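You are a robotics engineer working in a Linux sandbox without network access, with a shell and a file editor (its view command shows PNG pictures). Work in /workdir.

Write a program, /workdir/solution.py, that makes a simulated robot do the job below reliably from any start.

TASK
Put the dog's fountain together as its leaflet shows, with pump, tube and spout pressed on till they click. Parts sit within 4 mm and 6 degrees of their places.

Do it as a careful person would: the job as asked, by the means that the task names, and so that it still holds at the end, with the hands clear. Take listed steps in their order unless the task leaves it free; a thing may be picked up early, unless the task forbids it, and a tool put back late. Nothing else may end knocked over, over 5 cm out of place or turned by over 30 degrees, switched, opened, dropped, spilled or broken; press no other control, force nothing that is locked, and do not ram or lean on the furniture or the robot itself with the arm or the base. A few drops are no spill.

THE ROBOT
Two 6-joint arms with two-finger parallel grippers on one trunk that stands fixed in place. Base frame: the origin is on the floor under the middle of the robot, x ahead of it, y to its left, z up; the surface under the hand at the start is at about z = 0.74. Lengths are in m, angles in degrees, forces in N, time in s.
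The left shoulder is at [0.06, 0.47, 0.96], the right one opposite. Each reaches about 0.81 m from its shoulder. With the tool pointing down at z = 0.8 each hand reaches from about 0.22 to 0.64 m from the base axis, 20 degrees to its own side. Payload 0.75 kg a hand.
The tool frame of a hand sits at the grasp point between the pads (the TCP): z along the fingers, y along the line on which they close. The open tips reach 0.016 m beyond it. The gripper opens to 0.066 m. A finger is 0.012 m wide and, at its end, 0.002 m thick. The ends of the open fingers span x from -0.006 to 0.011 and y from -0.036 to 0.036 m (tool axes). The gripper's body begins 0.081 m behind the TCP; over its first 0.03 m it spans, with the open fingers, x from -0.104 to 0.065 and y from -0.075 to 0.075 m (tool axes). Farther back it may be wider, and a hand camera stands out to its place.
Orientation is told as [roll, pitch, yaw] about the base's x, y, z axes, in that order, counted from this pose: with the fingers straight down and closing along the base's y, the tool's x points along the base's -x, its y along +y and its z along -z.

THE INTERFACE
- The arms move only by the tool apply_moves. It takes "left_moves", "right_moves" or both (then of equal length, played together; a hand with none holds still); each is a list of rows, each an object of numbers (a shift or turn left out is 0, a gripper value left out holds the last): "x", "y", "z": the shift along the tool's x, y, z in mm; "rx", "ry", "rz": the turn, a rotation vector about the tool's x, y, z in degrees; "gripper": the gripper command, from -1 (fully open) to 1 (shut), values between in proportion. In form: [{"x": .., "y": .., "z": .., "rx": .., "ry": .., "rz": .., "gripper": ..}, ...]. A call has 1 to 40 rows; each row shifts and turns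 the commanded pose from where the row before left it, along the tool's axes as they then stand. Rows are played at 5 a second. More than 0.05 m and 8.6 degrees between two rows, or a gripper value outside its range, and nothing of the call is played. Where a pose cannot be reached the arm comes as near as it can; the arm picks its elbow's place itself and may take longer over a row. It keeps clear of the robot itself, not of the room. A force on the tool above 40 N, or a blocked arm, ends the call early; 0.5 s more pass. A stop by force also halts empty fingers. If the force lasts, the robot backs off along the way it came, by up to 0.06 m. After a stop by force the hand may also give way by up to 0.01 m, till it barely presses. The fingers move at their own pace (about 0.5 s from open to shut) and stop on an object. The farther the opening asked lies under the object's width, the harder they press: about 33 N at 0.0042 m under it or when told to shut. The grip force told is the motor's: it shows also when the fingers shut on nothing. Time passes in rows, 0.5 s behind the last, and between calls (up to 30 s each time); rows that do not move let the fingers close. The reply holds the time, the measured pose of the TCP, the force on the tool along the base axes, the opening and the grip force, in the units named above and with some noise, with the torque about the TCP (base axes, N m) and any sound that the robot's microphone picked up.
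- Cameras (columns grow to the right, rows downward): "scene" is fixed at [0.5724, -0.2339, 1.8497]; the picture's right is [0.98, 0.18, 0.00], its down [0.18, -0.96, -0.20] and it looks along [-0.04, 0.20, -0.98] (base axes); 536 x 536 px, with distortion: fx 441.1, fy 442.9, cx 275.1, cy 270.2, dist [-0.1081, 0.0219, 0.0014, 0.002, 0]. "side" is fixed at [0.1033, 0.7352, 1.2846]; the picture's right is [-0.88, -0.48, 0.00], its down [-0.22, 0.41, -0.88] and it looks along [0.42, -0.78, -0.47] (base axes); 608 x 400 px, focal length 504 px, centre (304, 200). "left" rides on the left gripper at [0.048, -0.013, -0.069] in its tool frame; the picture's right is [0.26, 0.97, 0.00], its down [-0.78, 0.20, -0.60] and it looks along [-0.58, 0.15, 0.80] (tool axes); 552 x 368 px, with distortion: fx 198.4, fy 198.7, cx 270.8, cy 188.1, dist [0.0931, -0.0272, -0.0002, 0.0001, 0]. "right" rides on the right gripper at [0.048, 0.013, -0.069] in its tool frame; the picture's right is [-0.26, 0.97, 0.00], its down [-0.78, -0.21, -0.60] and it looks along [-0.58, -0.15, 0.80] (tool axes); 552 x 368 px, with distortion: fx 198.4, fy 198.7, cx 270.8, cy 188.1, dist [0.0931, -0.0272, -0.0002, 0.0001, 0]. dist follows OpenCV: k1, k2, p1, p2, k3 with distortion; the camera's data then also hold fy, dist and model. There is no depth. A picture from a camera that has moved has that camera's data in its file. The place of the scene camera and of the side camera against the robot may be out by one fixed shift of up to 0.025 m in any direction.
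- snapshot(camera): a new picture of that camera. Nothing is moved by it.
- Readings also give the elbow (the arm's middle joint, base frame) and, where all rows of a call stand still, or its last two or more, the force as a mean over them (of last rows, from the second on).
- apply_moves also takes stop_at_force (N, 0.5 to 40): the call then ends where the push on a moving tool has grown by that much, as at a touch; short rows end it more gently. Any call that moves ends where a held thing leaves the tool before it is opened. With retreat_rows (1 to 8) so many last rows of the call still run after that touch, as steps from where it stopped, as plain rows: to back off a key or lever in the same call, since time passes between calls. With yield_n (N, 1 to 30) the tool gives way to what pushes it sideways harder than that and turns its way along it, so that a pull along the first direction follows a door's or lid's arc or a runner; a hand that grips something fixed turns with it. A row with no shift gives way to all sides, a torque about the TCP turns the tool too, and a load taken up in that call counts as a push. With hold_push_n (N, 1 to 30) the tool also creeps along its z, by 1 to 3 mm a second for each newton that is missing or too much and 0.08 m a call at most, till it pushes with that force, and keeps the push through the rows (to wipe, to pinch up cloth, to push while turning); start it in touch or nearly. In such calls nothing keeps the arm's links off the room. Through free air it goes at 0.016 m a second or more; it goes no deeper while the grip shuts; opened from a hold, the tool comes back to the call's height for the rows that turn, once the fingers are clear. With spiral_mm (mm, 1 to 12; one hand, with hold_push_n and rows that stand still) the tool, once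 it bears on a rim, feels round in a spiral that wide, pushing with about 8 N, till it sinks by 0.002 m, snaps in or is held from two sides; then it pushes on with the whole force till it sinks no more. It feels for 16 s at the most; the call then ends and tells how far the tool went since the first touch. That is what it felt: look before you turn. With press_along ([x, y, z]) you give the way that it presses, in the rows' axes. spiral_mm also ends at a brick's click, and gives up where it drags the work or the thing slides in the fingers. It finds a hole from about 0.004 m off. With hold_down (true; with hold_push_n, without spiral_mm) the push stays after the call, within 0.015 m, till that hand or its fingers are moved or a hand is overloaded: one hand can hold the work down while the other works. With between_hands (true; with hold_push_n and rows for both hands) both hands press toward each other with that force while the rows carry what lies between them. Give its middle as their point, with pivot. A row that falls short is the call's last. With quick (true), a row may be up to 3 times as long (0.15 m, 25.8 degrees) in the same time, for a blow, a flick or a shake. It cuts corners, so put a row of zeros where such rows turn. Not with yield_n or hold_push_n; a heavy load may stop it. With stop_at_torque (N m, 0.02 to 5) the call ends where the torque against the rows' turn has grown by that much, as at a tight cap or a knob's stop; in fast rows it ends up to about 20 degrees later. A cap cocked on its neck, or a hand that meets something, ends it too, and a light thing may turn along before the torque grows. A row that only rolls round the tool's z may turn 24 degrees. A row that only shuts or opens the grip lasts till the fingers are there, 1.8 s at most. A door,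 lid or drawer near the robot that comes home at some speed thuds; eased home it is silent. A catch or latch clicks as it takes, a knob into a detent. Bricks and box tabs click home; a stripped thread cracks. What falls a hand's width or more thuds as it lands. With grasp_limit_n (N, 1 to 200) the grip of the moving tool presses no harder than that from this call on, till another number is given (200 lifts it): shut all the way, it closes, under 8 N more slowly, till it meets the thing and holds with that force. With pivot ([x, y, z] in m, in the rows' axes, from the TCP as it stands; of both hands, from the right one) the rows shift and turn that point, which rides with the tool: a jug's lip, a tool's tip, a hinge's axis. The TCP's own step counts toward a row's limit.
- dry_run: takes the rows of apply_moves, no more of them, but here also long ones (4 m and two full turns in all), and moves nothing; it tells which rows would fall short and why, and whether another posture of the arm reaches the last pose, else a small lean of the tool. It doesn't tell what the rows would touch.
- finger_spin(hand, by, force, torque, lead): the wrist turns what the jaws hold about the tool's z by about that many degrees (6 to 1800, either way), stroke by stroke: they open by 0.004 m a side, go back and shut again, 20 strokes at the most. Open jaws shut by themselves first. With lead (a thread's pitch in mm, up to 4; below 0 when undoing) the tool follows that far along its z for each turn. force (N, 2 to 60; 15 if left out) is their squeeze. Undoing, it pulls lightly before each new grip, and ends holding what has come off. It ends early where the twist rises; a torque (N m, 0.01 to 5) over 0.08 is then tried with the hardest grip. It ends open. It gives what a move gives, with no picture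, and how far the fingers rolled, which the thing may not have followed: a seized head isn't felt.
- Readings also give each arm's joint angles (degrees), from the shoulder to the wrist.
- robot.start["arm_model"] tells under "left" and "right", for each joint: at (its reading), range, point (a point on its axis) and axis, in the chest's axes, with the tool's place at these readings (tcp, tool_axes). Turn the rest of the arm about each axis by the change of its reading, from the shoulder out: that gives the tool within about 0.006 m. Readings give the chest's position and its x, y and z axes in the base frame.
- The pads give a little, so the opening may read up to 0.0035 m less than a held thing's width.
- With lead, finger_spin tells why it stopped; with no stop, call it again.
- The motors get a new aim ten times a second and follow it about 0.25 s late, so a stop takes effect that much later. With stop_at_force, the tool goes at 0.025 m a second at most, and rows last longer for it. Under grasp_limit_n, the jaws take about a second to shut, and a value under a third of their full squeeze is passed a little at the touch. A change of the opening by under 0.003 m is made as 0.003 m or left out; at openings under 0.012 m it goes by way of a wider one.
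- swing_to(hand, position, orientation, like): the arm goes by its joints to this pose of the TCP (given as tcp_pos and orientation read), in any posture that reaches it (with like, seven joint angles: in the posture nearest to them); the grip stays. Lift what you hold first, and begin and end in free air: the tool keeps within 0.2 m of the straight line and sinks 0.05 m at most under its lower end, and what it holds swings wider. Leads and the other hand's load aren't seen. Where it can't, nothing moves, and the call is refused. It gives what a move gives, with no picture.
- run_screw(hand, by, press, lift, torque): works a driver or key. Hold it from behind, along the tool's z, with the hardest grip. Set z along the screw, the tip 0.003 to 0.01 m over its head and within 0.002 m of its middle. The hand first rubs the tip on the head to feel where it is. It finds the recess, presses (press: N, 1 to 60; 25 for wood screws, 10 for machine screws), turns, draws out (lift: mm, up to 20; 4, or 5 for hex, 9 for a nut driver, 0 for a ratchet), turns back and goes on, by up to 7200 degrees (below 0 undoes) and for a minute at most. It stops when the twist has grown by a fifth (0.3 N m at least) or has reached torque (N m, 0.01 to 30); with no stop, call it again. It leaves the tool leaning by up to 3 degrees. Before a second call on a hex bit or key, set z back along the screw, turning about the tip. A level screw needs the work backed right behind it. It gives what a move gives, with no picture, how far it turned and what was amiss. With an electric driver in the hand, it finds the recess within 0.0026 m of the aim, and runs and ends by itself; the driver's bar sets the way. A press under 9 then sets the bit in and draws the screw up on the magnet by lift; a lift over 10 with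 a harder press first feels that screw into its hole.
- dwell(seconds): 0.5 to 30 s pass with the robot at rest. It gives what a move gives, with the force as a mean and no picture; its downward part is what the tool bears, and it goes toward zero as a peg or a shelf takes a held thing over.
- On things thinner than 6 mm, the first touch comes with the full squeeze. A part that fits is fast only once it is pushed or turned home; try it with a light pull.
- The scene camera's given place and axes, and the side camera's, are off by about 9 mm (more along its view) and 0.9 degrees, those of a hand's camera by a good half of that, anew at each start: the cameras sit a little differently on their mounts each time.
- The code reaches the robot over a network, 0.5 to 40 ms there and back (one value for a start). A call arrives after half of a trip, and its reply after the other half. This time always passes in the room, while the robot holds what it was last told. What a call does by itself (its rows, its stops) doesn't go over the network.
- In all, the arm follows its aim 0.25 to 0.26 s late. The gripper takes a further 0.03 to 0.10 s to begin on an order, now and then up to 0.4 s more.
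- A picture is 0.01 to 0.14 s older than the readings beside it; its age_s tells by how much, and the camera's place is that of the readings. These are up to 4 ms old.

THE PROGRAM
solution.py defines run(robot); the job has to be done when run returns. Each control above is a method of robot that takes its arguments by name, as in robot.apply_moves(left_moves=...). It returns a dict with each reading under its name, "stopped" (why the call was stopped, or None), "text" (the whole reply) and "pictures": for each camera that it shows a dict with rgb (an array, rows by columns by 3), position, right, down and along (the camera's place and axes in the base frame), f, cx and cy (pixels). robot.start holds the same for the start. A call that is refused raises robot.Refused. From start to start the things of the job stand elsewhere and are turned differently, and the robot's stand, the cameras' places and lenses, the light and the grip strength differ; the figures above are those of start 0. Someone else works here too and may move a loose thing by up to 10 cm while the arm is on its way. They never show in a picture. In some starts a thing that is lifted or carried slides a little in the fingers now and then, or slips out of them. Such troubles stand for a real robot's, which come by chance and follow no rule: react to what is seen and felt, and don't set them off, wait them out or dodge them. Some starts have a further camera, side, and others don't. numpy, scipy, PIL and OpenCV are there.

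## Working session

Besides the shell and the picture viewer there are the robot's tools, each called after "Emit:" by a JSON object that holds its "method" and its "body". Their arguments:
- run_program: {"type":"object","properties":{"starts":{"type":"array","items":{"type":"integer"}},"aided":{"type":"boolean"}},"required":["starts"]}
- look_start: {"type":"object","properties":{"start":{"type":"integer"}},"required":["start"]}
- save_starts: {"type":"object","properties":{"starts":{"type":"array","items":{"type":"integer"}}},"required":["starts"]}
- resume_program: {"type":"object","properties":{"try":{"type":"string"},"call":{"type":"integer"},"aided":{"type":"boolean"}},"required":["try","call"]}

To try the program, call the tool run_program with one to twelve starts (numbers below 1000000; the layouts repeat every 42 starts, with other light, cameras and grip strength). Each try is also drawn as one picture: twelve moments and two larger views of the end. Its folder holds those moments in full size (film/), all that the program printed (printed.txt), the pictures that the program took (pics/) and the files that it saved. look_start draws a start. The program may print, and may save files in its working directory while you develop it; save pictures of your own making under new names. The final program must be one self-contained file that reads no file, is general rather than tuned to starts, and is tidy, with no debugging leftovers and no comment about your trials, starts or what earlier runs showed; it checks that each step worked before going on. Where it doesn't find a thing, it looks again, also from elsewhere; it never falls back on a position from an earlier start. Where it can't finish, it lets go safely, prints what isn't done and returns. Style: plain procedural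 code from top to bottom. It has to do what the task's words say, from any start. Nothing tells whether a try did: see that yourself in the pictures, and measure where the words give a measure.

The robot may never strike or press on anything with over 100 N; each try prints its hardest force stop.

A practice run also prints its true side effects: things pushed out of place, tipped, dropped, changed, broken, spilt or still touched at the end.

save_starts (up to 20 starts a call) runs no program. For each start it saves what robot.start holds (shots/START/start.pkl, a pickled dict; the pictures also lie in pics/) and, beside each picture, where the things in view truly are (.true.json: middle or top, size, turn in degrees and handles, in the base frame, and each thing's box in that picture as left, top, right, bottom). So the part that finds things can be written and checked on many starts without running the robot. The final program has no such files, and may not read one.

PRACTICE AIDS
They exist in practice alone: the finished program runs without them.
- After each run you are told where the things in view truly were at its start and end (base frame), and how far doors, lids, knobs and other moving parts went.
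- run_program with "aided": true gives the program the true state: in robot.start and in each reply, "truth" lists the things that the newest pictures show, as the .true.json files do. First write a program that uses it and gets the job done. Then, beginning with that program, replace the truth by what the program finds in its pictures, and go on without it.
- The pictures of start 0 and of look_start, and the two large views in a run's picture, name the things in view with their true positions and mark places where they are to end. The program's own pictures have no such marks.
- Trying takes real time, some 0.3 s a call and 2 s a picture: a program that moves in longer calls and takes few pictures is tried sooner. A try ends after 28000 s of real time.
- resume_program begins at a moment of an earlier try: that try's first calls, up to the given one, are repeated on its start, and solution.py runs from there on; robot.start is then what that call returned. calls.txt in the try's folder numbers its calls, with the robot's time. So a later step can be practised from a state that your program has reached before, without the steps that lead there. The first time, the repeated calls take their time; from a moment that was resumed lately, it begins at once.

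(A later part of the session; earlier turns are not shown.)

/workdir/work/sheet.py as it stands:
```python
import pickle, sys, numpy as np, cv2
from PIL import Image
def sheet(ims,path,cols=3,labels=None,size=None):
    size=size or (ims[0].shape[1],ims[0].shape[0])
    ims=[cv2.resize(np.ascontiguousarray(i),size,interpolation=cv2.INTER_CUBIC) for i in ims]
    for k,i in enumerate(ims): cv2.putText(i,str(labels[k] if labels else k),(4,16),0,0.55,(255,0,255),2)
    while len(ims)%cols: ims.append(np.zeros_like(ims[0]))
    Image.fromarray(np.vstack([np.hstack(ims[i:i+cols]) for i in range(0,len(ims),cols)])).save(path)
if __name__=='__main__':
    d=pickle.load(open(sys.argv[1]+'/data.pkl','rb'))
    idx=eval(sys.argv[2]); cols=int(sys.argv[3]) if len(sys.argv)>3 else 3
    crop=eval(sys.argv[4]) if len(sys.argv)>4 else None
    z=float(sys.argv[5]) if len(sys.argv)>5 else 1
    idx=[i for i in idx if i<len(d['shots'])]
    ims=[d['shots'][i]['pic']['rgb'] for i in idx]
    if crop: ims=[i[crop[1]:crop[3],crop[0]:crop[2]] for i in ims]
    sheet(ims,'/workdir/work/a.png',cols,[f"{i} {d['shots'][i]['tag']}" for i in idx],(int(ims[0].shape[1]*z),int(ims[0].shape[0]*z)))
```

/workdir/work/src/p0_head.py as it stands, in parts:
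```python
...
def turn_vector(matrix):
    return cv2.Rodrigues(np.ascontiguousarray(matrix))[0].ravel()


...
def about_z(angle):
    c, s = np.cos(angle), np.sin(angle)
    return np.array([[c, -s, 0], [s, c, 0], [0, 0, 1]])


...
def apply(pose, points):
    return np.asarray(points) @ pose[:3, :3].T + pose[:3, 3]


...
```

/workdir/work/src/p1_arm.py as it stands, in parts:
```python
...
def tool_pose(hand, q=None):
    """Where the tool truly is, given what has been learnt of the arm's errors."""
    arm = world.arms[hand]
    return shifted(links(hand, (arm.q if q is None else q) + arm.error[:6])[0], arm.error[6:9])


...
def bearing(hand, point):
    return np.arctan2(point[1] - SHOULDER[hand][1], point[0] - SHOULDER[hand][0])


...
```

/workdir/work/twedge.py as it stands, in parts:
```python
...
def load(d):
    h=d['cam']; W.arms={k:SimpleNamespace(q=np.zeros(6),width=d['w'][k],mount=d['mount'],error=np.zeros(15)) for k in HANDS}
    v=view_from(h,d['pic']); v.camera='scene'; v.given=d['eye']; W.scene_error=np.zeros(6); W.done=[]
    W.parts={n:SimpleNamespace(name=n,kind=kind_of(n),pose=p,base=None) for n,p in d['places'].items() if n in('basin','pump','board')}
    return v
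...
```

```bash
cd /workdir/work; cat src/p7_plan.py; cat dbg.py brief.py show.py ed.py
```

```text
# ---------------------------------------------------------------- planning

def fitting(mate, seat, entries, grip, width, reach, relay, clicks=False, sides=(0,)):
    """How a part goes onto its mate, all in mm: the height of its foot above the basin's, the heights above
    that at which it enters something, the height and width at which it is held, how far beyond the arm's
    easy reach it can be fitted, and the cost of setting it down on the way."""
    return SimpleNamespace(mate=mate, seats=[pose_of([x * MM, 0, seat * MM]) for x in sides], entries=np.array(entries) * MM,
                           grip=grip * MM, width=width * MM, reach=reach * MM, relay=relay, clicks=clicks)


FITTINGS = {"pump": fitting("basin", 6, [4], 19, 39.8, 65, 1.5, clicks=True),
            "ring": fitting("pump", 11, [25], 15, 57.6, 65, 1.5),
            "tube": fitting("pump", 36, [10], 42, 16, 115, 5, clicks=True),
            "tray": fitting("tube", 46, [66, 29], 19, 29.5, 115, 3),
            "filter": fitting("tray", 50.4, [3.5], 13.5, 52, 115, 1.5, sides=(-56, 56)),
            "plate": fitting("tube", 68, [44, 7], 22, 31.5, 125, 3),
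            "cap": fitting("tube", 102, [10], 20, 41.5, 125, 1.5, clicks=True)}
ORDER = ("pump", "ring", "tube", "tray", "first filter", "second filter", "plate", "cap")
EASY_REACH = 0.58
MIDDLE = np.array([0.42, 0])                         # of the ground that both hands reach
HAND_BOXES = (((-27, 27), (-80, 80), (-99, -71)), ((40, 67), (-30, 30), (-88, -61)),
              ((-125, -45), (-35, 35), (-140, -92)), ((-40, 40), (-40, 40), (-200, -110)))
HAND_BODY = np.concatenate([np.stack(np.meshgrid(*[np.linspace(low, high, (high - low) // 18 + 2) for low, high in box]), -1).reshape(-1, 3)
                            for box in HAND_BOXES]) * MM
HEADINGS = np.arange(0, 360, 10) * DEG


def opening_for(name):
    return 0.035 if name == "basin" else min(OPEN, FITTINGS[kind_of(name)].width + 0.018)


def hand_points(width):
    corners = finger_corners(width)
    rings = np.concatenate([corners, (corners + np.roll(corners, 1, axis=2)) / 2], axis=2)
    return np.concatenate([np.linspace(rings[:, :-1], rings[:, 1:], 4, endpoint=False).reshape(-1, 3), HAND_BODY])


def layout(name, pose):
    """Where everything is if this thing is at that pose."""
    carried = {other: pose @ stay.pose for other, stay in world.parts.items() if stay.base == name}
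    places = {**{other: place_of(other) for other in world.parts}, **carried, name: pose}
    return {**places, "corners": places["basin"]}


def clearance(tools, width, places):
    """The least gap between the hand at each of these poses and the things in their places."""
    points = np.einsum("nij,pj->npi", tools[:, :3, :3], hand_points(width)) + tools[:, None, :3, 3]
    gaps = points[..., 2] - (BOARD_TOP - 0.01)
    for name, pose in places.items():
        form, local = SHAPES[kind_of(name)], apply(inverse(pose), points)
        near = (np.abs(local[..., 0]) < form.half[0] + 0.015) & (np.abs(local[..., 1]) < form.half[1] + 0.015)
        near &= local[..., 2] < form.height + 0.015
        gaps[near] = np.minimum(gaps[near], distance_to(kind_of(name), local[near]))
    return gaps.min(1)


def effort(hand, tools, slack=0.0):
    """How awkward these poses are for an arm, which must also be able to come to them from above."""
    lean, q = np.arccos(np.clip(-tools[..., 2, 2], -1, 1)) / DEG, joints_for(hand, tools) / DEG
    costs = (np.maximum(0, stretch(hand, tools) - 0.55) / 0.04) ** 2 + (lean / 30) ** 2 + (q[..., 5] / 110) ** 2 + (q[..., 3] / 50) ** 2
    able = (lean < 58 + 1000 * slack) & reachable(hand, tools, slack) & reachable(hand, raised(tools, 0.05), slack)
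    return np.where(able, costs, np.inf)


def pose_costs(hand, tools, width, places, slack=0.0):
    """The cost of each of these poses of the hand, among things in their places. Slack eases the margins."""
    costs = effort(hand, tools, slack)
    for pose in world.shunned:
        likeness = np.sum(tools[..., :3, :3] * pose[:3, :3], axis=(-2, -1)) - 3
        costs += 4 * np.exp(3 * likeness) * (np.linalg.norm(tools[..., :3, 3] - pose[:3, 3], axis=-1) < 0.02)
    if (able := np.isfinite(costs)).any():
        gaps = clearance(tools[able], width, places)
        costs[able] += np.where(gaps > 1.5 * MM - slack / 2, (np.maximum(0, 9 * MM - gaps) / (4 * MM)) ** 2, np.inf)
    return costs


def grasp_costs(hand, name, pose, grasps):
    """The cost of each way to hold a thing at this pose; a grasp is the tool's pose in the thing's frame."""
    return pose_costs(hand, pose @ grasps, opening_for(name), layout(name, pose))


def grasp_at(point, heading, lean):
    return pose_of(point, hand_axes(heading, lean)) @ pose_of(-PINCH)


def grasps_of(name, pose):
    """By heading and manner. The jaws close across the part's axis; one that has fallen over may be taken
    from any side, and by the very tips."""
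    leans, depths = (np.arange(-20, 56, 5), [0]) if tilt_of(pose) < 10 * DEG else (np.arange(-180, 180, 5), [0, -5.5 * MM])
    manners = [grasp_at([0, 0, FITTINGS[kind_of(name)].grip], 0, lean * DEG) @ pose_of([0, 0, depth]) for lean in leans for depth in depths]
    return np.array([pose_of(0, about_z(heading)) for heading in HEADINGS])[:, None] @ manners


def cheapest(plans):
    return min((plan for plan in plans if plan and np.isfinite(plan.cost)), key=lambda plan: plan.cost, default=None)


def plan_move(name, source, targets):
    """The easiest way to take a part from one pose to any of some others in one hand, or None."""
    grasps, plans = grasps_of(name, source), []
    for hand in HANDS:
        taking = grasp_costs(hand, name, source, grasps)
        manners = np.isfinite(taking).any(0)
        for target in targets if manners.any() else []:
            giving = grasp_costs(hand, name, target, grasps[:, manners])
            giving = giving.min(0) if SHAPES[kind_of(name)].round else np.minimum(giving, np.roll(giving, len(HEADINGS) // 2, 0))
            costs = taking[:, manners] + giving
            best = np.unravel_index(np.argmin(costs), costs.shape)
            plans.append(SimpleNamespace(hand=hand, grasp=grasps[:, manners][best], target=target, cost=costs[best]))
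    return cheapest(plans)


def free_seats(name):
    taken = [world.parts[other].pose for other in world.done if kind_of(other) == kind_of(name)]
    return [seat for seat in FITTINGS[kind_of(name)].seats if all(gap_between(seat, pose)[0] > 0.03 for pose in taken)]


def plan_fitting(name, source):
    """The easiest way from a pose into a free seat, or None."""
    return plan_move(name, source, [place_of("basin") @ seat for seat in free_seats(name)])


def plan_release(hand, name, targets):
    """The easiest way to hold the part in a hand at one of these poses or their like turns, or None."""
    turns = np.array([pose_of(0, about_z(yaw)) for yaw in (HEADINGS if SHAPES[kind_of(name)].round else (0, np.pi))])
    places, plans = layout(name, place_of(name)), []
    del places[name]
    for target in targets:
        costs = pose_costs(hand, target @ turns @ inverse(world.parts[name].pose), opening_for(name), places, 6 * MM)
        plans.append(SimpleNamespace(target=target @ turns[np.argmin(costs)], cost=costs.min()))
    return cheapest(plans)


def room_at(name, places, yaw):
    """The gap that an upright thing would leave to all others at each of these places."""
    form = SHAPES[kind_of(name)]
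    gaps = np.full(places.shape[:-1], 0.1)
    for other, stay in world.parts.items():
        if other not in (name, "board") and stay.base is None:
            offsets = corners_of(other)[:, :2] - places[..., None, :]
            gaps = np.minimum(gaps, beyond_footprint(kind_of(name), pose_of(0, about_z(yaw)), offsets).min(-1))
            gaps = np.minimum(gaps, beyond_footprint(stay.kind, stay.pose, places) - form.half.min())
    return gaps


def strain(distance, kind):
    """A rough cost of working on a part at this distance from the shoulder."""
    share = np.maximum(distance - EASY_REACH, 0) / FITTINGS[kind].reach
    return 3 * share ** 2 + 40 * np.maximum(share - 1, 0)


def free_places(name, aside=False):
    """Poses on the board where a part could stand on its way to the basin, or out of the way; the handiest first."""
    kind, source, places = kind_of(name), place_of(name), GROUND[::8, ::8].reshape(-1, 2)
    form = SHAPES[kind]
    places = places[beyond_footprint("board", place_of("board"), places) < -min(form.half[0] + 0.015, 0.05)]
    first = min(HANDS, key=lambda hand: distance_from(hand, source[:3, 3]))
    rough = np.min([strain(distance_from(hand, places), "pump") + strain(distance_from(hand, place_of("basin")[:3, 3]), kind) for hand in HANDS], axis=0)
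    if aside:
        rough = np.where(np.linalg.norm(places - MIDDLE, axis=1) < 0.22, np.inf, 0)
    rough += strain(distance_from(first, places), "cap") + np.linalg.norm(places - source[:2, 3], axis=1)
    choices = []
    for yaw in [0] if form.round else np.arange(0, 180, 20) * DEG:
        room = room_at(name, places, yaw)
        costs = np.where(room > 0.012, rough + (np.maximum(0, 0.06 - room) / 0.03) ** 2, np.inf)
        for _ in range(6 if form.round else 1):
            best = np.argmin(costs)
            choices.append((costs[best], pose_of([*places[best], BOARD_TOP], about_z(yaw))))
            costs[np.linalg.norm(places - places[best], axis=1) < 0.04] = np.inf
    return [spot for cost, spot in sorted(choices, key=lambda choice: choice[0]) if np.isfinite(cost)]


def plan_relay(name, direct_cost):
    """The easiest way to a free place from which the part is then much easier to fit, or None."""
    plans = []
    for spot in free_places(name):
        if (plan := plan_move(name, place_of(name), [spot])) and (onward := plan_fitting(name, spot)):
            plan.cost += onward.cost
            if onward.cost < direct_cost - 3 and plan.cost < direct_cost + 2:
                plans.append(plan)
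    return cheapest(plans)


def plan_clearing():
    """A small part that takes up the ground between the arms, and a way to put it aside; else two Nones."""
    away = {name: np.linalg.norm(place_of(name)[:2, 3] - MIDDLE) for name in ORDER
            if name not in world.done and SHAPES[kind_of(name)].round and name != "tube"}
    for name in sorted(away, key=away.get):
        if away[name] < 0.2 and (plan := plan_move(name, place_of(name), free_places(name, aside=True))):
            return name, plan
    return None, None


def askew_places(name):
    """Sets of poses at the free places: upright, then leaning ever more. A tube that does not stand, lies."""
    kind, spots = kind_of(name), free_places(name)
    yield spots
    for tilt in () if not SHAPES[kind].round else (90,) if kind == "tube" else (15, 30, 45, 60, 75):
        yield [lying(kind, spot[:3, 3], tilt * DEG, heading) for spot in spots[:3] for heading in HEADINGS[::3]]


def plan_righting(name):
    """The way to a free place that leaves a fallen part the most upright, or ready to be stood up; else None."""
    for spots in askew_places(name):
        if name == "tube":
            onward = [plan_move(name, spot, [pose_of([*spot[:2, 3], BOARD_TOP])]) for spot in spots]
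            spots = [spot for spot, plan in zip(spots, onward) if plan and plan.cost < cheapest(onward).cost + 3]
        if plan := plan_move(name, place_of(name), spots):
            return plan
    return None


def plan_stroke(hand):
    """Poses of the shut fingers that draw the high side of a wedged ring outward from within, or None."""
    ring = place_of("ring")
    frame = pose_of(place_of("pump")[:3, 3], about_z(np.arctan2(-ring[1, 2], -ring[0, 2])))
    edge = apply(inverse(frame) @ ring, 0.0215 * unit(ring[2, :3] * [1, 1, 0]) + [0, 0, 0.022]) / MM
    over_nipple = [(x, 0, 43 + (11 - x) / 3) for x in np.arange(11, edge[0] - 11, -4)[::-1]]
    way = apply(frame, MM * np.array(over_nipple + [(11.5, 0, 36), (15, 0, 35), (18.5, 0, 34.5), (22, 0, 34), (22, 0, 34)]))
    tools = np.array([pose_of(way[-1], frame[:3, :3] @ about_y(aside * DEG) @ hand_axes(heading * DEG, lean * DEG))
                      for heading in (-100, -90, -80, 80, 90, 100) for lean in range(-30, 31, 5) for aside in range(-20, 21, 10)])
    tools = tools @ pose_of(-FINGERTIPS)
    places = {name: place_of(name) for name in world.parts if name not in ("ring", "pump")}
    costs = pose_costs(hand, tools, 0, places) + (tools[:, :3, 2] @ frame[:3, 0] / 0.2) ** 2
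    return [shifted(tools[np.argmin(costs)], point - way[-1]) for point in way] if np.isfinite(costs.min()) else None


def basin_costs(places, yaw, names):
    """A rough cost of fitting these parts with the basin at each of the places."""
    total = (np.maximum(0, 0.04 - room_at("basin", places, yaw)) / 0.035) ** 2
    for name in names:
        kind, source = kind_of(name), place_of(name)[:3, 3]
        for seat in FITTINGS[kind].seats:
            away = {hand: distance_from(hand, places + (about_z(yaw) @ seat[:3, 3])[:2]) for hand in HANDS}
            ways = [strain(np.maximum(away[hand], distance_from(hand, source)), kind) for hand in HANDS]
            ways += [strain(away[hand], kind) + FITTINGS[kind].relay for hand in HANDS]
            total += np.min(ways, axis=0) / len(FITTINGS[kind].seats)
    return total


def basin_grasps():
    """Pinches of the basin's wall."""
    x, y = SHAPES["basin"].half - 2 * MM
    walls = [([along, side * y, 0.062], 0) for side in (-1, 1) for along in (-0.05, 0, 0.05)]
    walls += [([side * x, along, 0.062], 90) for side in (-1, 1) for along in (-0.03, 0, 0.03)]
    return np.array([grasp_at(point, (heading + flip) * DEG, lean * DEG)
                     for point, heading in walls for flip in (0, 180) for lean in (-10, 0, 10, 20, 30)])


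def plan_shift(names, gain):
    """A slide of the basin to where these parts are easier to fit, if one is worth that much; else None."""
    now = place_of("basin")
    shifts = np.stack(np.meshgrid(*[np.arange(-0.2, 0.201, 0.01)] * 2), -1).reshape(-1, 2)
    shifts = shifts[beyond_footprint("board", place_of("board"), now[:2, 3] + shifts) < -0.04]
    present = basin_costs(now[None, :2, 3], yaw_of(now), names)[0]
    least_room = min(0.012, room_at("basin", now[None, :2, 3], yaw_of(now))[0] - MM)
    choices = []
    for swing in np.arange(-45, 46, 15) * DEG:
        costs = basin_costs(now[:2, 3] + shifts, yaw_of(now) + swing, names) + 3 * np.linalg.norm(shifts, axis=1) + 0.7 * abs(swing)
        free = np.flatnonzero(costs < present - gain)
        for share in np.linspace(1, 0.1, 10):
            free = free[room_at("basin", now[:2, 3] + share * shifts[free], yaw_of(now) + share * swing) > (0.012 if share == 1 else least_room)]
        choices += [(costs[i], pose_of(now[:3, 3] + [*shifts[i], 0], about_z(swing) @ now[:3, :3])) for i in free]
    grasps = basin_grasps()
    off_middle = np.abs(grasps @ np.r_[PINCH, 1])[:, :2].min(1)
    taking = {hand: grasp_costs(hand, "basin", now, grasps) + off_middle / 0.05 for hand in HANDS}
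    for _, target in sorted(choices, key=lambda choice: choice[0])[:150]:
        plans = []
        for hand in HANDS:
            if len(able := np.flatnonzero(np.isfinite(taking[hand]))):
                costs = taking[hand][able] + grasp_costs(hand, "basin", target, grasps[able])
                plans.append(SimpleNamespace(hand=hand, grasp=grasps[able[np.argmin(costs)]], target=target, cost=costs.min()))
        if plan := cheapest(plans):
            return plan
    return None
# dev wrapper: logs and records everything; never part of the final program
import lib
from lib import *
import functools, traceback
G=lib.__dict__
LOG=open('log.txt','w'); S=SimpleNamespace(n=0,shots=[],truth=None,depth=0,t=0,cur=None)
def out(*a): print(f'{S.n:4d}','  '*S.depth+' '.join(str(x) for x in a),file=LOG,flush=True)
class Proxy:
    def __init__(s,r): s.r=r; s.start=r.start; s.Refused=r.Refused
    def __getattr__(s,k):
        f=getattr(s.r,k)
        def g(**kw):
            o=f(**kw); S.n+=1; S.t=o.get('time_s',S.t)
            if o.get('stopped'):
                S.truth=o.get('truth'); out('!!',o['stopped'][:70],'w',o.get('left_gripper_width'),o.get('right_gripper_width'),f't={S.t}',*[tr(n) for n,s in W.parts.items() if s.base in HANDS])
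            for l in o['text'].splitlines():
                if l.startswith('heard'): out('**',l)
            S.truth=o.get('truth')
            if k=='snapshot':
                S.truth=o.get('truth'); c=kw['camera']
                S.cur=dict(n=S.n,cam=c,pic=o['pictures'][c],truth=S.truth,fits=[]); S.shots.append(S.cur)
            return o
        return g
def wrapf(name,pre=None,post=None,nest=True):
    f=G[name]
    def g(*a,**k):
        if pre: out(name,pre(*a,**k))
        S.depth+=nest
        try: r=f(*a,**k)
        finally: S.depth-=nest
        if post: 
            t=post(r,*a,**k)
            if t is not None: out(name,t)
        return r
    G[name]=g
def lean_of(g): return np.arctan2(-g[2,0],-g[2,2])/DEG
def mm(v): return np.round(np.array(v)*1000,1)
def tr(name):
    if not S.truth: return ''
    B=[t for t in S.truth if 'basin' in t['name']]; r=''
    for t in S.truth:
        if true_pose(t)[0]==kind_of(name):
            if B and name!='basin' and np.hypot(*(np.array(t['centre'])-B[0]['centre'])[:2])<.09:
                d=about_z(-B[0]['yaw']*DEG)[:2,:2]@(np.array(t['centre'])-B[0]['centre'])[:2]
                r+=f" T{mm(d)} z{(t['foot_top_z'][0]-.75)*1000:.0f} t{t['tilt']:.0f}"+(f" y{wrap(t['yaw']-B[0]['yaw'],180):.0f}" if name in('tray','plate') else '')
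            elif name in W.parts and np.hypot(*(np.array(t['centre'])-place_of(name)[:3,3])[:2])<.05: r+=f" T{mm(t['centre'])} t{t['tilt']:.0f}"
    return r
def p_sight(r,view,name,*a):
    if r: S.cur['fits'].append((name,r.pose,r.share,r.matched,r.surprise,shown_edges(view,name,r.pose)))
def p_look(r,hand,*wanted,**k):
    S.cur.update(q={h:W.arms[h].q.copy() for h in HANDS},w={h:W.arms[h].width for h in HANDS},tag=' '.join(wanted),mount=mount(hand),places={n:place_of(n) for n in W.parts},eye=tool_pose(hand)@mount(hand))
    t=f'#{len(S.shots)-1} {hand[0]} {"ok" if r else "MISSING"} '
    for name,pose,sh,m,su,_ in S.cur['fits']:
        if name in wanted or su>25:
            t+=f' {name[:4]}:{sh:.2f}/{m:.0f}/{su:.0f}'
            if name in wanted and name in W.parts: t+=str(mm((S.cur['eye']@pose)[:3,3]-place_of(name)[:3,3]))
        else: t+=' '+name[:2]
    for n in wanted:
        if n in W.parts and W.parts[n].base=='basin': t+=f' | off{mm(W.parts[n].pose[:3,3])} t{tilt_of(W.parts[n].pose)/DEG:.1f}'
        if n in W.parts and W.parts[n].base in HANDS: t+=f' | in{mm(apply(inverse(W.parts[n].pose),PINCH))} t{tilt_of(place_of(n))/DEG:.1f}'
        t+=tr(n)
    return t
def miss(hand,goal,point): return mm(apply(tool_pose(hand),point)-apply(goal,point))
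wrapf('sight',post=p_sight,nest=False); wrapf('look',post=p_look,nest=False)
wrapf('find',post=lambda r,v,n,h=(): f'{n} {v.camera} '+(f'{r.share:.2f} {mm(place_of(n)[:3,3])} t{tilt_of(place_of(n))/DEG:.0f}'+tr(n) if r else 'NONE') if W.done or len(S.shots)>1 or not r else None)
wrapf('advance',pre=lambda n:f'{n} t={S.t:.0f} cpu={time.process_time():.0f}')
wrapf('pick_up',pre=lambda h,n,g:f'{h} {n} lean {lean_of(g):.0f} at {mm(place_of(n)[:3,3])}',post=lambda r,h,n,g:f'w={W.arms[h].width*1000:.1f}')
wrapf('set_down',pre=lambda h,n,s=():f'{h} {n} {s and mm(s[0][:3,3])}')
wrapf('shift_basin',pre=lambda p:f'{p.hand} {mm(place_of("basin")[:2,3])} -> {mm(p.target[:2,3])} r{gap_between(p.target,place_of("basin"))[1]/DEG:.0f}',post=lambda r,p:f'missed by {np.array(gap_between(p.target,place_of("basin")))/[MM,DEG]}')
wrapf('insert',pre=lambda h,n,s:f'{h} {n} d={distance_from(h,place_of("basin")[:3,3]):.3f}')
wrapf('settle',post=lambda r,h,g,p,*a:None if r and len(a)<3 else f'{r} {miss(h,g,p)} yaw {yaw_of(tool_pose(h)@inverse(g))/DEG:.1f} ang {gap_between(g,tool_pose(h))[1]/DEG:.1f}'+(tr(held_by(h)) if held_by(h) else ''))
wrapf('sweep',pre=lambda n,v:n); wrapf('regroup',pre=lambda:[round(W.arms[h].width*1000,1) for h in HANDS])
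wrapf('look_for_wedge',post=lambda r,h:f'>> wedge {tilt_of(place_of("ring"))/DEG:.0f}'+tr('ring') if r else 'no'+tr('ring'))
wrapf('sink',post=lambda r,h,g,p,f:None if f>0 and r<f+.002 else f'{miss(h,g,p)} F{W.arms[h].force}')
wrapf('press_home',post=lambda r,h,n,s,c:f'{r} {miss(h,aim(n,s),W.parts[n].pose[:3,3])} F{W.arms[h].force} cmd {S.force}')
_bd=G['bear_down']; S.force=0
def bd(h,g,p,f,*a): S.force=f; return _bd(h,g,p,f,*a)
G['bear_down']=bd
_sj=G['set_jaws']
def sj(h,w,**k):
    _sj(h,w,**k)
    if held_by(h)=='ring' and w>0: out('jaws',round(W.arms[h].width*1000,1),tr('ring'))
G['set_jaws']=sj
S.plays=[]; S.wanted=None
_play=G['play']
def play_(h,commands,rest=0):
    a=W.arms[h]; f=sys._getframe(1); rec=dict(n=S.n,h=h,q0=a.q.copy(),c0=a.command.copy(),cs=np.array(commands),by=f.f_code.co_name,up=f.f_back.f_code.co_name,load=held_by(h),t0=S.t,trim=a.trim.copy(),fw=a.forward.copy())
    if rec['by']=='nudge': rec.update(wanted=f.f_locals['wanted'].copy(),lift=f.f_locals['lift'],free=f.f_locals['free'],miss=f.f_locals['miss'].copy())
    try: return _play(h,commands,rest)
    finally: rec.update(q1=a.q.copy(),F=a.force.copy(),t1=S.t); S.plays.append(rec)
G['play']=play_
def checkpoint():
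    pickle.dump({k:v for k,v in vars(W).items() if k not in('robot','view')},open(f'ck_{S.n}.pkl','wb'))
_adv=G['advance']
def adv(n): checkpoint(); return _adv(n)
G['advance']=adv
_tk=G['take_readings']
def _print(*a): out('>>',*a); print(*a)
G['print']=_print
def run(robot):
    t0=time.time()
    try:
        if os.path.exists('/workdir/work/hook.py'): exec(open('/workdir/work/hook.py').read(),globals())
        if robot.start.get('time_s',1)>0:
            f=open('/workdir/work/resume.txt').read().strip(); vars(W).update(pickle.load(open('/workdir/runs/'+f,'rb'))); S.n=int(f.split('_')[-1][:-4]); W.robot=Proxy(robot); G['build']()
        else: G['run'](Proxy(robot))
    except Exception: out(traceback.format_exc()); raise
    finally:
        out(f'end t={S.t:.0f} real={time.time()-t0:.0f} cpu={time.process_time():.0f}'); pickle.dump(S.shots,open('data.pkl','wb')); pickle.dump(S.plays,open('plays.pkl','wb'))
# brief.py RUN [lines] : one-line-per-event digest of the logs
import sys,glob,re
for f in sorted(glob.glob(f'/workdir/runs/{sys.argv[1]}*/log.txt'),key=lambda s:int(s.split('start')[1].split('/')[0])):
    L=open(f).read().splitlines(); ev=[]; cur=''
    for l in L:
        if re.search(r'>>|MISSING|settle False|\*\* heard: (?!snap)|Error|Traceback',l) or '!!' in l and 'row 1 ' not in l: ev.append(re.sub(r'\s+',' ',l)[:170])
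    seq=' '.join((re.search(r'(shift_basin|set_down|insert) (l|r)\w+ (\w+)?',l) or [0,'','',''])[1][:2]+':'+(re.search(r'(shift_basin|set_down|insert) (l|r)\w+ (\w+)?',l)[3] or '')[:3] for l in L if re.search(r'(shift_basin|set_down|insert) (l|r)',l))
    print('==',f.split('/')[3],L[-1].strip(),'|',seq.replace('in:',''))
    for e in ev[:int(sys.argv[2]) if len(sys.argv)>2 else 8]: print('   ',e)
# usage: show.py RUN:idx,idx RUN:idx ... [cols] [zoom=1] ; draws the fits of logged pictures into a.png
from lib import *
def show(items,cols=3,size=(460,306),crop=None,fits=True):
    ims=[];lab=[]
    for run,idx in items:
        D=pickle.load(open(glob.glob(f'/workdir/runs/{run}')[0]+'/data.pkl','rb'))
        for i in idx:
            d=D[i]; W.arms={h:SimpleNamespace(q=np.zeros(6),width=d.get('w',{}).get(h,.066),mount=d.get('mount',np.eye(4)),error=np.zeros(15)) for h in HANDS}
            v=view_from(d['cam'] if 'mount' in d else 'scene',d['pic'])
            im=draw(v,[(f[5],f[1],None) for f in d['fits']] if fits else [],2)
            if crop: im=im[2*crop[1]:2*crop[3],2*crop[0]:2*crop[2]]
            ims.append(im); lab.append(f"{run[-7:]} #{i} {d.get('tag','')}")
    sheet(ims,'/workdir/work/a.png',cols,lab,size)
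if __name__=='__main__':
    items=[(a.split(':')[0],eval('['+a.split(':')[1]+']')) for a in sys.argv[1:] if ':' in a]
    kw=eval('dict('+','.join(a for a in sys.argv[1:] if '=' in a)+')'); show(items,**kw)
def sub(f,*pairs):
    import glob
    p=glob.glob(f'/workdir/work/src/{f}*.py')[0] if len(f)<=3 else '/workdir/work/'+f
    s=open(p).read()
    for a,b in zip(pairs[::2],pairs[1::2]):
        assert s.count(a)==1,(f,s.count(a),a[:70])
        s=s.replace(a,b)
    open(p,'w').write(s)
def fn(f,name,new):
    "replace a whole top-level function"
    import glob,re
    p=glob.glob(f'/workdir/work/src/{f}*.py')[0]; s=open(p).read()
    m=re.search(r'^def '+name+r'\(.*?(?=^\S|\Z)',s,re.S|re.M); assert m,name
    s=s[:m.start()]+(new.strip('\n')+'\n\n\n' if new.strip() else '')+s[m.end():]
    open(p,'w').write(s.rstrip('\n')+'\n')
```

```bash
cd /workdir; awk '$1>=130 && $1<=470' runs/038_start17/log.txt | cut -c1-200 | grep -v "^ *[0-9]* *settle True" | head -130
```

```text
 138     sink [2.3 1.3 6. ] F[-12.4  -9.3  11.3]
 141     look #25 r ok  ba pump:0.71/49/0[ 0.1 -0.1 -0.1] | in[ 0.   0.4 20.1] t0.2 T[-0.4 -1.9] z16 t1
 155     sink [2.3 1.5 5.9] F[-0.9 -0.9  9. ]
 158     look #26 r ok  ba pump:0.68/46/0[ 0.3 -0.  -0.3] | in[ 0.   0.4 20. ] t0.5 T[ 0.5 -2.2] z16 t0
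 170     settle False [-1.6 -1.1 -2. ] yaw 0.0 ang 0.6 T[0. 0.] z12 t1
 174     sink [-0.1 -0.3  4.2] F[-5.1 -3.5 12. ]
 177     look #27 r ok  ba pump:0.72/49/0[ 0.2 -0.  -0.2] | in[ 0.   0.4 20.1] t0.8 T[ 1.8 -5.5] z20 t0
 186     sink [2.3 1.6 5.8] F[-13.9 -10.3   8.8]
 189     look #28 r ok  ba pump:0.72/49/0[ 0.1 -0.1 -0.1] | in[ 0.   0.4 20.3] t0.6 T[ 0.8 -5.3] z22 t0
 195     sink [2.1 1.8 5.5] F[-8.4 -6.3  9.2]
 198     look #29 r ok  ba pump:0.70/48/0[ 0.2 -0.  -0.2] | in[ 0.   0.4 20.1] t0.4 T[ 1.3 -3.4] z20 t0
 207     sink [-0.8  0.9  2.8] F[ 4.2  2.6 11. ]
 207 >> Trouble: the pump does not go in.
 207 regroup [66.0, 38.6]
 208   set_down right pump ()
 213     look #30 r ok  pump:0.78/54/1[ 0.1 -0.1  0.1] tr | in[ 0.   0.5 20.2] t1.1 T[ 323. -102.  801.] t2
 218     sink [-0.7 -0.7 -1.4] F[-7.3 -9.8  8.6]
 223     look #31 r ok  ba pump:0.70/55/1[ 0.2  0.2 -0.8] tr tu se T[ 321. -102.  770.] t0
 225 advance pump t=262 cpu=22
 228   pick_up right pump lean 5 at [ 312.5 -104.1  750. ]
 233     look #33 r ok  ba pump:0.75/60/1[ 0.3  0.1 -0.9] tr tu T[ 321. -102.  770.] t0
 236     look #34 r ok  ba pump:0.77/62/1[ 0.3  0.2 -1. ] tr tu T[ 321. -102.  770.] t0
 247     look #35 r ok  pump:0.79/54/1[ 0.4  0.1 -0.6] ba tr tu | in[-0.   0.3 20.2] t1.1 T[ 320. -103.  876.] t0
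 247   pick_up w=38.4
 247   insert right pump d=0.581
 251     look #36 r ok  basi:0.71/45/3[-0.1  0.1  0.5] pump:0.82/55/0[ 0.3 -0.  -0.5] | in[-0.   0.3 20.3] t0.3 T[ 1.7 -1.4] z62 t1 T[ 532. -125.  787.] t0
 254     look #37 r ok  ba pump:0.74/50/0[ 0.1 -0.  -0.2] | in[-0.   0.3 20.3] t0.3 T[-0.4 -1.9] z16 t1
 261     sink [ 0.5 -0.4  2.1] F[-6.2 -3.8 12.4]
 266       ** heard: snap
 266     press_home True [-0.2 -0.4  0.1] F[ 4.1  3.1 21.2] cmd 21
 269 advance ring t=308 cpu=24
 273   pick_up right ring lean 10 at [ 278.4 -273.4  750.1]
 278     look #39 r MISSING  pl ba tr tu
 278 >> Trouble: the ring is not where it was.
 278 regroup [66.0, 65.5]
 281 advance ring t=324 cpu=25
 284   find ring scene 0.93 [ 312.2 -310.9  750. ] t0 T[ 320. -309.  761.] t0
 287   look #41 r ok  pl ba ring:0.79/79/0[ 0.2  0.2 -0.4] ca T[ 320. -309.  761.] t0
 287   pick_up right ring lean 5 at [ 312.5 -310.6  750. ]
 292     look #42 r ok  ring:0.79/81/1[ 0.4 -0.  -0.4] pl ba T[ 320. -309.  761.] t0
 295     look #43 r ok  ring:0.80/82/0[ 0.3  0.  -0.4] pl T[ 320. -309.  761.] t0
 301     !! stopped in row 5 (right hand): the held thing left the tool; the comma w 0.066 0.0499 t=349.3  T[ 323. -307.  780.] t1
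 305     look #44 r ok  ring:0.82/72/5[ 1.1  0.4 -1.5] pl ba tu pu | in[ 1.2  0.7 15.3] t5.0 T[ 331. -301.  874.] t3
 305   pick_up w=49.9
 305   insert right ring d=0.579
 310     look #45 r ok  basi:0.79/41/1[0.1 0.1 0.7] ring:0.68/62/2[ 0.9  0.2 -1.4] pu | in[ 1.1  0.7 15.7] t0.2 T[ 1.  -0.2] z67 t3 T[ 532. -125.  787.] t0
 313     look #46 r ok  ba ring:0.61/57/1[ 0.6 -0.  -0.9] pu | in[ 1.1  0.7 16. ] t0.1 T[1.4 1.7] z42 t3
 319     jaws 53.6  T[0.2 1. ] z29 t3
 325     jaws 65.8  T[-0.2 -1. ] z11 t0
 328       look #47 r ok  ba
 330     look_for_wedge no T[-0.2 -1. ] z11 t0
 332     look #49 r ok  ba ring:0.73/49/1[ 0.1  0.  -0.1] pu | off[-0.2 -0.9 11.4] t1.7 T[-0.2 -1. ] z11 t0
 332 advance tube t=382 cpu=30
 336   pick_up right tube lean 10 at [ 318.4 -199.6  749.7]
 340     look #51 r ok  ba pl tr tube:0.71/52/1[-0.3  0.  -0.8] T[ 325. -199.  788.] t0
 344     look #52 r ok  ba pl tr tube:0.63/46/1[ 0.   0.1 -0.9] T[ 325. -199.  788.] t0
 357     look #53 r ok  ba pl tube:0.78/30/1[ 0.6  0.4 -1.3] | in[-0.5 -0.5 42.9] t0.3 T[ 326. -201.  896.] t1
 357   pick_up w=14.7
 357   insert right tube d=0.579
 361     look #54 r ok  basi:0.85/68/0[-0.5  0.1  0.4] pl ri tr tube:0.76/30/1[ 0.1  0.2 -0.4] pu | in[-0.5 -0.5 43.7] t0.3 T[-0.2 -1. ] z94 t1 T[ 532. -125.  787.] t0
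 364     look #55 r ok  ba ri tr tube:0.76/31/0[ 0.   0.  -0.1] | in[-0.5 -0.5 44. ] t0.6 T[-1.   0.2] z54 t1
 368     sink [-1.1 -0.3  0.8] F[-10.   -7.2   5.3]
 375       !! stopped in row 2 (right hand): the held thing left the tool; the comma w 0.066 0.0 t=427.4  T[ 0.8 -5.3] z37 t8
 375 >> Trouble: the right arm stopped in row 2 (right hand): the held thing left the tool; the commanded pose is now the measured one.
 375 regroup [66.0, 0.0]
 379 advance tube t=432 cpu=32
 383   find tube scene NONE
 383   find tube scene NONE
 383   sweep tube
 386     find tube right 0.75 [456.  116.2 767.7] t93 T[0. 0.] z37 t0
 390   look #58 l MISSING  tr ba se T[0. 0.] z37 t0
 393   look #59 l ok  tr ba se ri tube:0.62/26/3[-1.   1.   0.3] T[0. 0.] z37 t0
 393 >> Trouble: there is no way to bring the tube to its seat.
 393 regroup [66.0, 66.0]
 395 advance tube t=490 cpu=68
 398   find tube scene NONE
 401   look #61 l ok  tr ba tube:0.46/19/9[-0.5  1.7  1.9] T[0. 0.] z37 t0
 401 >> Trouble: there is no way to bring the tube to its seat.
 401 regroup [66.0, 66.0]
 403 advance tube t=511 cpu=80
 406   find tube scene NONE
 409   look #63 l MISSING  tr ba T[0. 0.] z37 t0
 412   look #64 l MISSING  tr T[0. 0.] z37 t0
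 412   find tube scene NONE
 412   sweep tube
 416     find tube right 0.72 [ 442.7 -514.8  770.3] t50 T[0. 0.] z37 t0
 419   look #66 r MISSING  pl T[0. 0.] z37 t0
 422   look #67 r MISSING  pl T[0. 0.] z37 t0
 422   find tube scene NONE
 422   sweep tube
 425     find tube right 0.65 [ 326.5 -540.2  747.5] t89 T[0. 0.] z37 t0
 428   look #69 r ok  pl tube:0.50/41/3[-0.7  0.4  2.3] T[0. 0.] z37 t0
 428   pick_up right tube lean -95 at [ 324.5 -539.2  757.4]
 433     look #70 r ok  pl tube:0.53/37/7[ 4.4  0.2 -7.6] T[0. 0.] z37 t0
 436     look #71 r ok  tube:0.47/38/5[ 3.2  0.6 -3.3] T[0. 0.] z37 t0
 445 >> Trouble: the fingers did not get hold of the tube.
 445 regroup [66.0, 34.0]
 448 advance tube t=640 cpu=153
 451   find tube scene NONE
 454   look #73 r ok  pl tube:0.51/42/12[ 3.2  2.3 -4.4] T[0. 0.] z37 t0
 454   pick_up right tube lean 95 at [ 319.9 -536.6  769.2]
 459     look #74 r MISSING  ca T[0. 0.] z37 t0
 459 >> Trouble: the tube is not where it was.
 459 regroup [66.0, 34.0]
 462 advance tube t=668 cpu=165
 465   find tube scene NONE
 468   look #76 r ok  pl tube:0.51/42/11[ 1.7  1.9 -2.3] T[0. 0.] z37 t0
 468   pick_up right tube lean 95 at [ 321.4 -536.2  766.2]
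```

```bash
cd /workdir/work; export OMP_NUM_THREADS=1 OPENBLAS_NUM_THREADS=1; cat lib.py | head -40; cat > tpress.py <<'E'
from lib import *
import sys
for run in sorted(glob.glob('/workdir/runs/'+sys.argv[1])):
    P=pickle.load(open(run+'/plays.pkl','rb')); cks=sorted(glob.glob(run+'/ck_*.pkl'),key=lambda s:int(s.split('_')[-1][:-4]))
    vars(W).update(pickle.load(open(cks[-1],'rb')))
    ref=None
    for i,p in enumerate(P):
        if p['up']=='press_home' and p['load']==sys.argv[2]:
            h=p['h']
            if P[i-1]['up']!='press_home':
                ref=tool_pose(h,p['q0']); b=bearing(h,ref[:3,3]); R=about_z(b).T
                print(run[-11:],h,'lean',round(np.arccos(-ref[2,2])/DEG),'toolx',np.round(R@ref[:3,0],2),'q',np.round(p['q0']/DEG))
            now=tool_pose(h,p['q1']); d=apply(now,PINCH)-apply(ref,PINCH)
            print('   ',p['n'],'d(rad,tan,z)',np.round(R@d*1000,1),'rot',np.round(R@turn_vector(now[:3,:3]@ref[:3,:3].T)/DEG,1),'F',np.round(R@p['F'],1))
E
python3 tpress.py '038*' tube
```

```text
# dev: load production sources into this namespace
import sys, pickle, glob, time, os
sys.path.insert(0,'/workdir/work')
for _f in sorted(glob.glob('/workdir/work/src/p*.py')): exec(compile(open(_f).read(),_f,'exec'))
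np.set_printoptions(precision=1,suppress=True,linewidth=200)
from sheet import sheet
W=world
TRUE={'basin':'basin','pump':'pump','ring':'ring','tube':'tube','tray':'tray','filter':'carbon','plate':'plate','cap':'cap','board':'board'}
def true_pose(t):
    k=[k for k,v in TRUE.items() if v in t['name']]
    if not k: return None,None
    k=k[0]; p=np.array(t['centre'],float); p[2]=t['foot_top_z'][0] if k!='board' else .75
    if t['tilt'] and k!='board': p[2]=t['centre'][2]-SHAPES[k].height/2
    yaw=t['yaw']*DEG if SHAPES[k].core.any() else 0
    if k=='board': yaw=wrap(yaw+np.pi/2,np.pi)
    return k,pose_of(p,about_z(yaw))
def draw(view,items,z=2,gamma=.7):
    im=cv2.resize((255*(view.rgb/255.).clip(0,1)**gamma).astype(np.uint8),None,fx=z,fy=z,interpolation=cv2.INTER_CUBIC)
    for edges,pose,col in items:
        if not len(edges): continue
        px,n,_=trace(view,edges,pose); off,clear=nearest_edges(view,px,n,edges[:,3],2); cov=view.covered[pixel_indices(view,px)]
        for (u,v),o,c,h in zip((px+.5)*z-.5,off,clear,cov):
            if not h: cv2.circle(im,(int(u*16),int(v*16)),int(7+4*z),col or ((0,255,0) if c>.5 and abs(o)<.8 else (255,0,0)),-1,cv2.LINE_AA,4)
    return im
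def around(view,im,name,pose,z,size=235):
    f=SHAPES[kind_of(name)]; V=apply(pose,[0,0,f.height/2]); u,v=project(view,V)*z; r=int(z*view.focal[0]*(max(f.half.max(),f.height/2)*1.25+.008)/np.linalg.norm(V))
    return cv2.resize(cv2.getRectSubPix(im,(2*r,2*r),(float(u),float(v))),(size,size),interpolation=cv2.INTER_AREA)
```

```bash
cd /workdir; grep -h "press_home" runs/03[2-8]*/log.txt | awk '{print $NF}' | sort -n | uniq -c; for p in pump tube cap; do echo $p; for f in runs/03[2-8]*/log.txt; do awk -v p=$p '/insert /{cur=$4} /press_home/ && cur==p {printf "%s%s ", $NF, ($3=="True"?"":"!")}' $f; done; echo; done
```

```text
      2 9
      8 12
     17 15
     31 18
     17 21
      3 24
      1 39
pump
18 15 15 21 21 18 18 18 18 15 18 18 21 18 21 18 15 12 21 15 18 18 18 18 15 12 21 18 18 15 21 24 39! 24 9 
tube
21 18 21 12 18 21 12 21 12 12 18 21 21 15 12 15 18 18 15 21 12 21 9 
cap
18 21 15 15 15 15 18 18 18 24 21 18 18 15 18 18 18 18 15 15 18 
```

```bash
cd /workdir/work; export OMP_NUM_THREADS=1 OPENBLAS_NUM_THREADS=1; sed -i "s/if p\['up'\]=='press_home' and/if p['by']=='bear_down' and/; s/if P\[i-1\]\['up'\]!='press_home'/if P[i-1]['by']!='bear_down'/" tpress.py; python3 tpress.py '038*' tube
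```

```text
038_start17 right lean 9 toolx [-1.   0.1 -0.1] q [37. 59. 47. -2. 63. -3.]
    368 d(rad,tan,z) [-1.7 -0.4 -0.5] rot [ 0.1  0.6 -0.1] F [-2.5 -0.3  9.9]
    369 d(rad,tan,z) [-3.1 -0.2 -1.4] rot [ 0.2  0.9 -0.1] F [-4.4  0.6 13.8]
    370 d(rad,tan,z) [-4.  -0.3 -2.3] rot [ 0.1  1.2 -0.1] F [-2.3  0.8 16.5]
    371 d(rad,tan,z) [-4.3 -0.3 -2.5] rot [ 0.2  1.3 -0.2] F [-7.1 -0.1 19.1]
    372 d(rad,tan,z) [-4.5  0.  -2.8] rot [ 0.2  1.4 -0.2] F [ 1.3 -0.7 21.6]
    373 d(rad,tan,z) [-5.2 -0.3 -5.3] rot [ 0.3  1.6 -0.2] F [ 7.9  0.5 22.2]
    374 d(rad,tan,z) [-21.6   2.5 -37.3] rot [ 0.5  6.2 -0. ] F [-7.5 -0.3  0.4]
038_start18 right lean 9 toolx [-1.   0.1 -0.1] q [39. 59. 47.  1. 67.  6.]
    241 d(rad,tan,z) [-0.3 -0.  -0.1] rot [-0.   0.1  0.4] F [-7.2  0.7 10.6]
    242 d(rad,tan,z) [-0.4  0.  -0.2] rot [0.  0.1 0.4] F [ 6.6 -0.2 15.5]
    243 d(rad,tan,z) [-0.8  0.1 -0.2] rot [0.1 0.2 0.4] F [ 1.5 -0.6 15.8]
    244 d(rad,tan,z) [-1.2 -0.2 -1.3] rot [0.  0.3 0.4] F [10.8 -0.3 17.8]
    245 d(rad,tan,z) [-1.2  0.1 -1.2] rot [0.1 0.1 0.5] F [0.1 0.3 1.7]
038_start20 left lean 20 toolx [-0.9  0.  -0.3] q [-29.  52.  62.  -3.  46.   3.]
    209 d(rad,tan,z) [-0.6  0.  -0.1] rot [ 0.4  0.3 -0.3] F [-0.4  0.1  9.9]
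    210 d(rad,tan,z) [-0.6 -0.1 -0.2] rot [ 0.5  0.4 -0.4] F [ 3.5 -0.7 13.6]
    211 d(rad,tan,z) [-1.4 -0.6 -0.6] rot [ 0.9  0.6 -0.9] F [-2.2  0.2 14.3]
    212 d(rad,tan,z) [-1.1 -0.3 -1.4] rot [ 1.2  0.7 -1.1] F [ 4.7 -0.7 15.5]
    213 d(rad,tan,z) [-1.1 -0.3 -1.2] rot [ 1.2  0.6 -0.8] F [-5.   0.8  3. ]
038_start21 right lean 10 toolx [-1.   0.1 -0.2] q [36. 61. 43. -2. 65.  7.]
    193 d(rad,tan,z) [ 0.2 -0.  -0.2] rot [-0.1  0.1  0.3] F [ 0.3 -0.5 12.8]
    194 d(rad,tan,z) [ 0.4 -0.1 -0.4] rot [-0.   0.6  0.3] F [-8.4  0.1 14.6]
    195 d(rad,tan,z) [-0.5  0.4 -1.4] rot [-0.1  1.2  0.3] F [-6.1 -0.2 16.1]
    196 d(rad,tan,z) [-0.4  0.5 -1.1] rot [-0.1  1.4  0.5] F [-8.2  1.3  5.5]
038_start23 left lean 15 toolx [-1.  -0.1 -0.2] q [-42.  61.  44.   1.  60.  -7.]
    244 d(rad,tan,z) [ 0.   0.3 -0.6] rot [ 0.  -0.   0.3] F [10.7 -0.4 11.7]
    245 d(rad,tan,z) [-0.1  0.3 -0.7] rot [-0.1 -0.   0.3] F [ 5.1  0.2 12.8]
    246 d(rad,tan,z) [-0.2  0.5 -0.8] rot [-0.2  0.2  0.4] F [-5.5 -0.4 14.3]
    247 d(rad,tan,z) [-0.8  0.5 -1.1] rot [-0.4  0.4  0.5] F [-6.6  0.7 17.4]
    248 d(rad,tan,z) [-2.5  0.3 -2.3] rot [-0.7  1.1  0.7] F [-9.6  0.  20.1]
    249 d(rad,tan,z) [-2.5  0.1 -2.1] rot [-0.7  1.2  0.7] F [-8.6 -0.5  3.1]
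038_start24 right lean 9 toolx [-1.  -0.1 -0.1] q [44. 63. 40. -4. 71. -3.]
    249 d(rad,tan,z) [-0.2 -0.2 -0.2] rot [-0.1  0.1  0.1] F [ 5.7 -0.3 11.7]
    250 d(rad,tan,z) [-1.4 -0.6 -1.6] rot [-0.   0.5  0. ] F [-0.2  0.3 14.8]
    251 d(rad,tan,z) [-1.2 -0.3 -1.6] rot [-0.   0.5  0.3] F [-10.7   0.8   3.5]
038_start25 right lean 11 toolx [-1.   0.1 -0.2] q [36. 60. 45.  0. 63.  4.]
    306 d(rad,tan,z) [-0.2 -0.1 -0.2] rot [ 0.2  0.1 -0.2] F [ 5.6  0.1 10.6]
    307 d(rad,tan,z) [-0.3 -0.1 -0.3] rot [ 0.4  0.2 -0.2] F [ 2.   0.2 13.9]
    308 d(rad,tan,z) [-0.4 -0.2 -0.4] rot [ 0.4  0.4 -0.2] F [ 3.5 -0.2 16.6]
    309 d(rad,tan,z) [-1.  -0.2 -0.7] rot [ 0.5  0.5 -0.4] F [-1.6  0.3 17.8]
    310 d(rad,tan,z) [-1.5 -0.5 -1.7] rot [ 0.7  0.6 -0.5] F [ 2.4 -0.2 19.4]
    311 d(rad,tan,z) [-1.  -0.5 -1.5] rot [ 0.7  0.5 -0.4] F [-6.3  0.6  3.4]
038_start26 right lean 9 toolx [-1.   0.1 -0.2] q [40. 62. 41. -2. 71.  9.]
    240 d(rad,tan,z) [-0.7 -0.1 -1. ] rot [-0.  -0.   0.3] F [ 9.   0.4 14. ]
    241 d(rad,tan,z) [-0.4 -0.1 -1.1] rot [-0.  -0.   0.3] F [-6.1  0.4  5.7]
```

```bash
cd /workdir/work; export OMP_NUM_THREADS=1 OPENBLAS_NUM_THREADS=1; python3 show.py 038_start17:57,59,61,65,69,73 cols=3; sed -n 1,12p tfall.py; cat tlost.py | head -40
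```

```text
# offline: can a fallen part be planned back into its seat?
from tplan import *
rng=np.random.default_rng(int(sys.argv[3]) if len(sys.argv)>3 else 0)
name=sys.argv[1]; kind=kind_of(name)
for n,tilt in eval(sys.argv[2]):
    setup(n); X.txt=''
    for o in ORDER[:ORDER.index(name)]: do(o)
    src=place_of(name)[:3,3].copy(); B=place_of('basin'); base=dict(W.parts); done=list(W.done); bp=B.copy()
    for trial in range(3):
        W.parts=dict(base); W.done=list(done); W.parts['basin'].pose=bp
        for _ in range(200):
            s=rng.uniform(0,1); p=src*(1-s)+s*B[:3,3]+np.r_[rng.normal(0,.025,2),0]; p[2]=floor_under(name,p[None,:2])[0]
# tlost.py RUN ck name idx... : run find on recorded pictures
from lib import *
run,ck,name=sys.argv[1:4]; D=pickle.load(open(f'/workdir/runs/{run}/data.pkl','rb')); P=pickle.load(open(f'/workdir/runs/{run}/plays.pkl','rb'))
ims=[];lab=[]
for i in eval(sys.argv[4]):
    vars(W).update(pickle.load(open(f'/workdir/runs/{run}/ck_{ck}.pkl','rb'))); d=D[i]
    for n in ORDER[len(W.done):ORDER.index(name)]: W.done.append(n); new_stay(n,FITTINGS[kind_of(n)].seats[0],doubt(1,1,1,1),'basin')
    W.parts.pop(name,None)
    for h in HANDS:
        r=[p for p in P if p['h']==h and p['n']<d['n']]; W.arms[h].q=r[-1]['q1']; W.arms[h].width=d.get('w',{}).get(h,.066)
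    v=view_from(d['cam'],d['pic']); t0=time.time(); T=[t for t in d['truth'] if true_pose(t)[0]==kind_of(name)]
    if d['cam']=='scene':
        prev=[e for e in D[:i] if e['cam']=='scene'][-1]; print('  changed',np.round(np.array(changed_places(v,view_from('scene',prev['pic'])))*1000).tolist())
    f=find(v,name)
    print(i,d['cam'],f'{time.time()-t0:.0f}s',f and f"{f.share:.2f}/{f.matched:.0f} {apply(place_of(name),[0,0,SHAPES[kind_of(name)].height/2])*1000} t{tilt_of(place_of(name))/DEG:.0f}",[(t['centre'],t['tilt']) for t in T],flush=True)
    ims.append(draw(v,[(shown_edges(v,name,f.pose),f.pose,None)] if f else [],2)); lab.append(str(i))
sheet(ims,'a.png',4,lab,(345,230))
```

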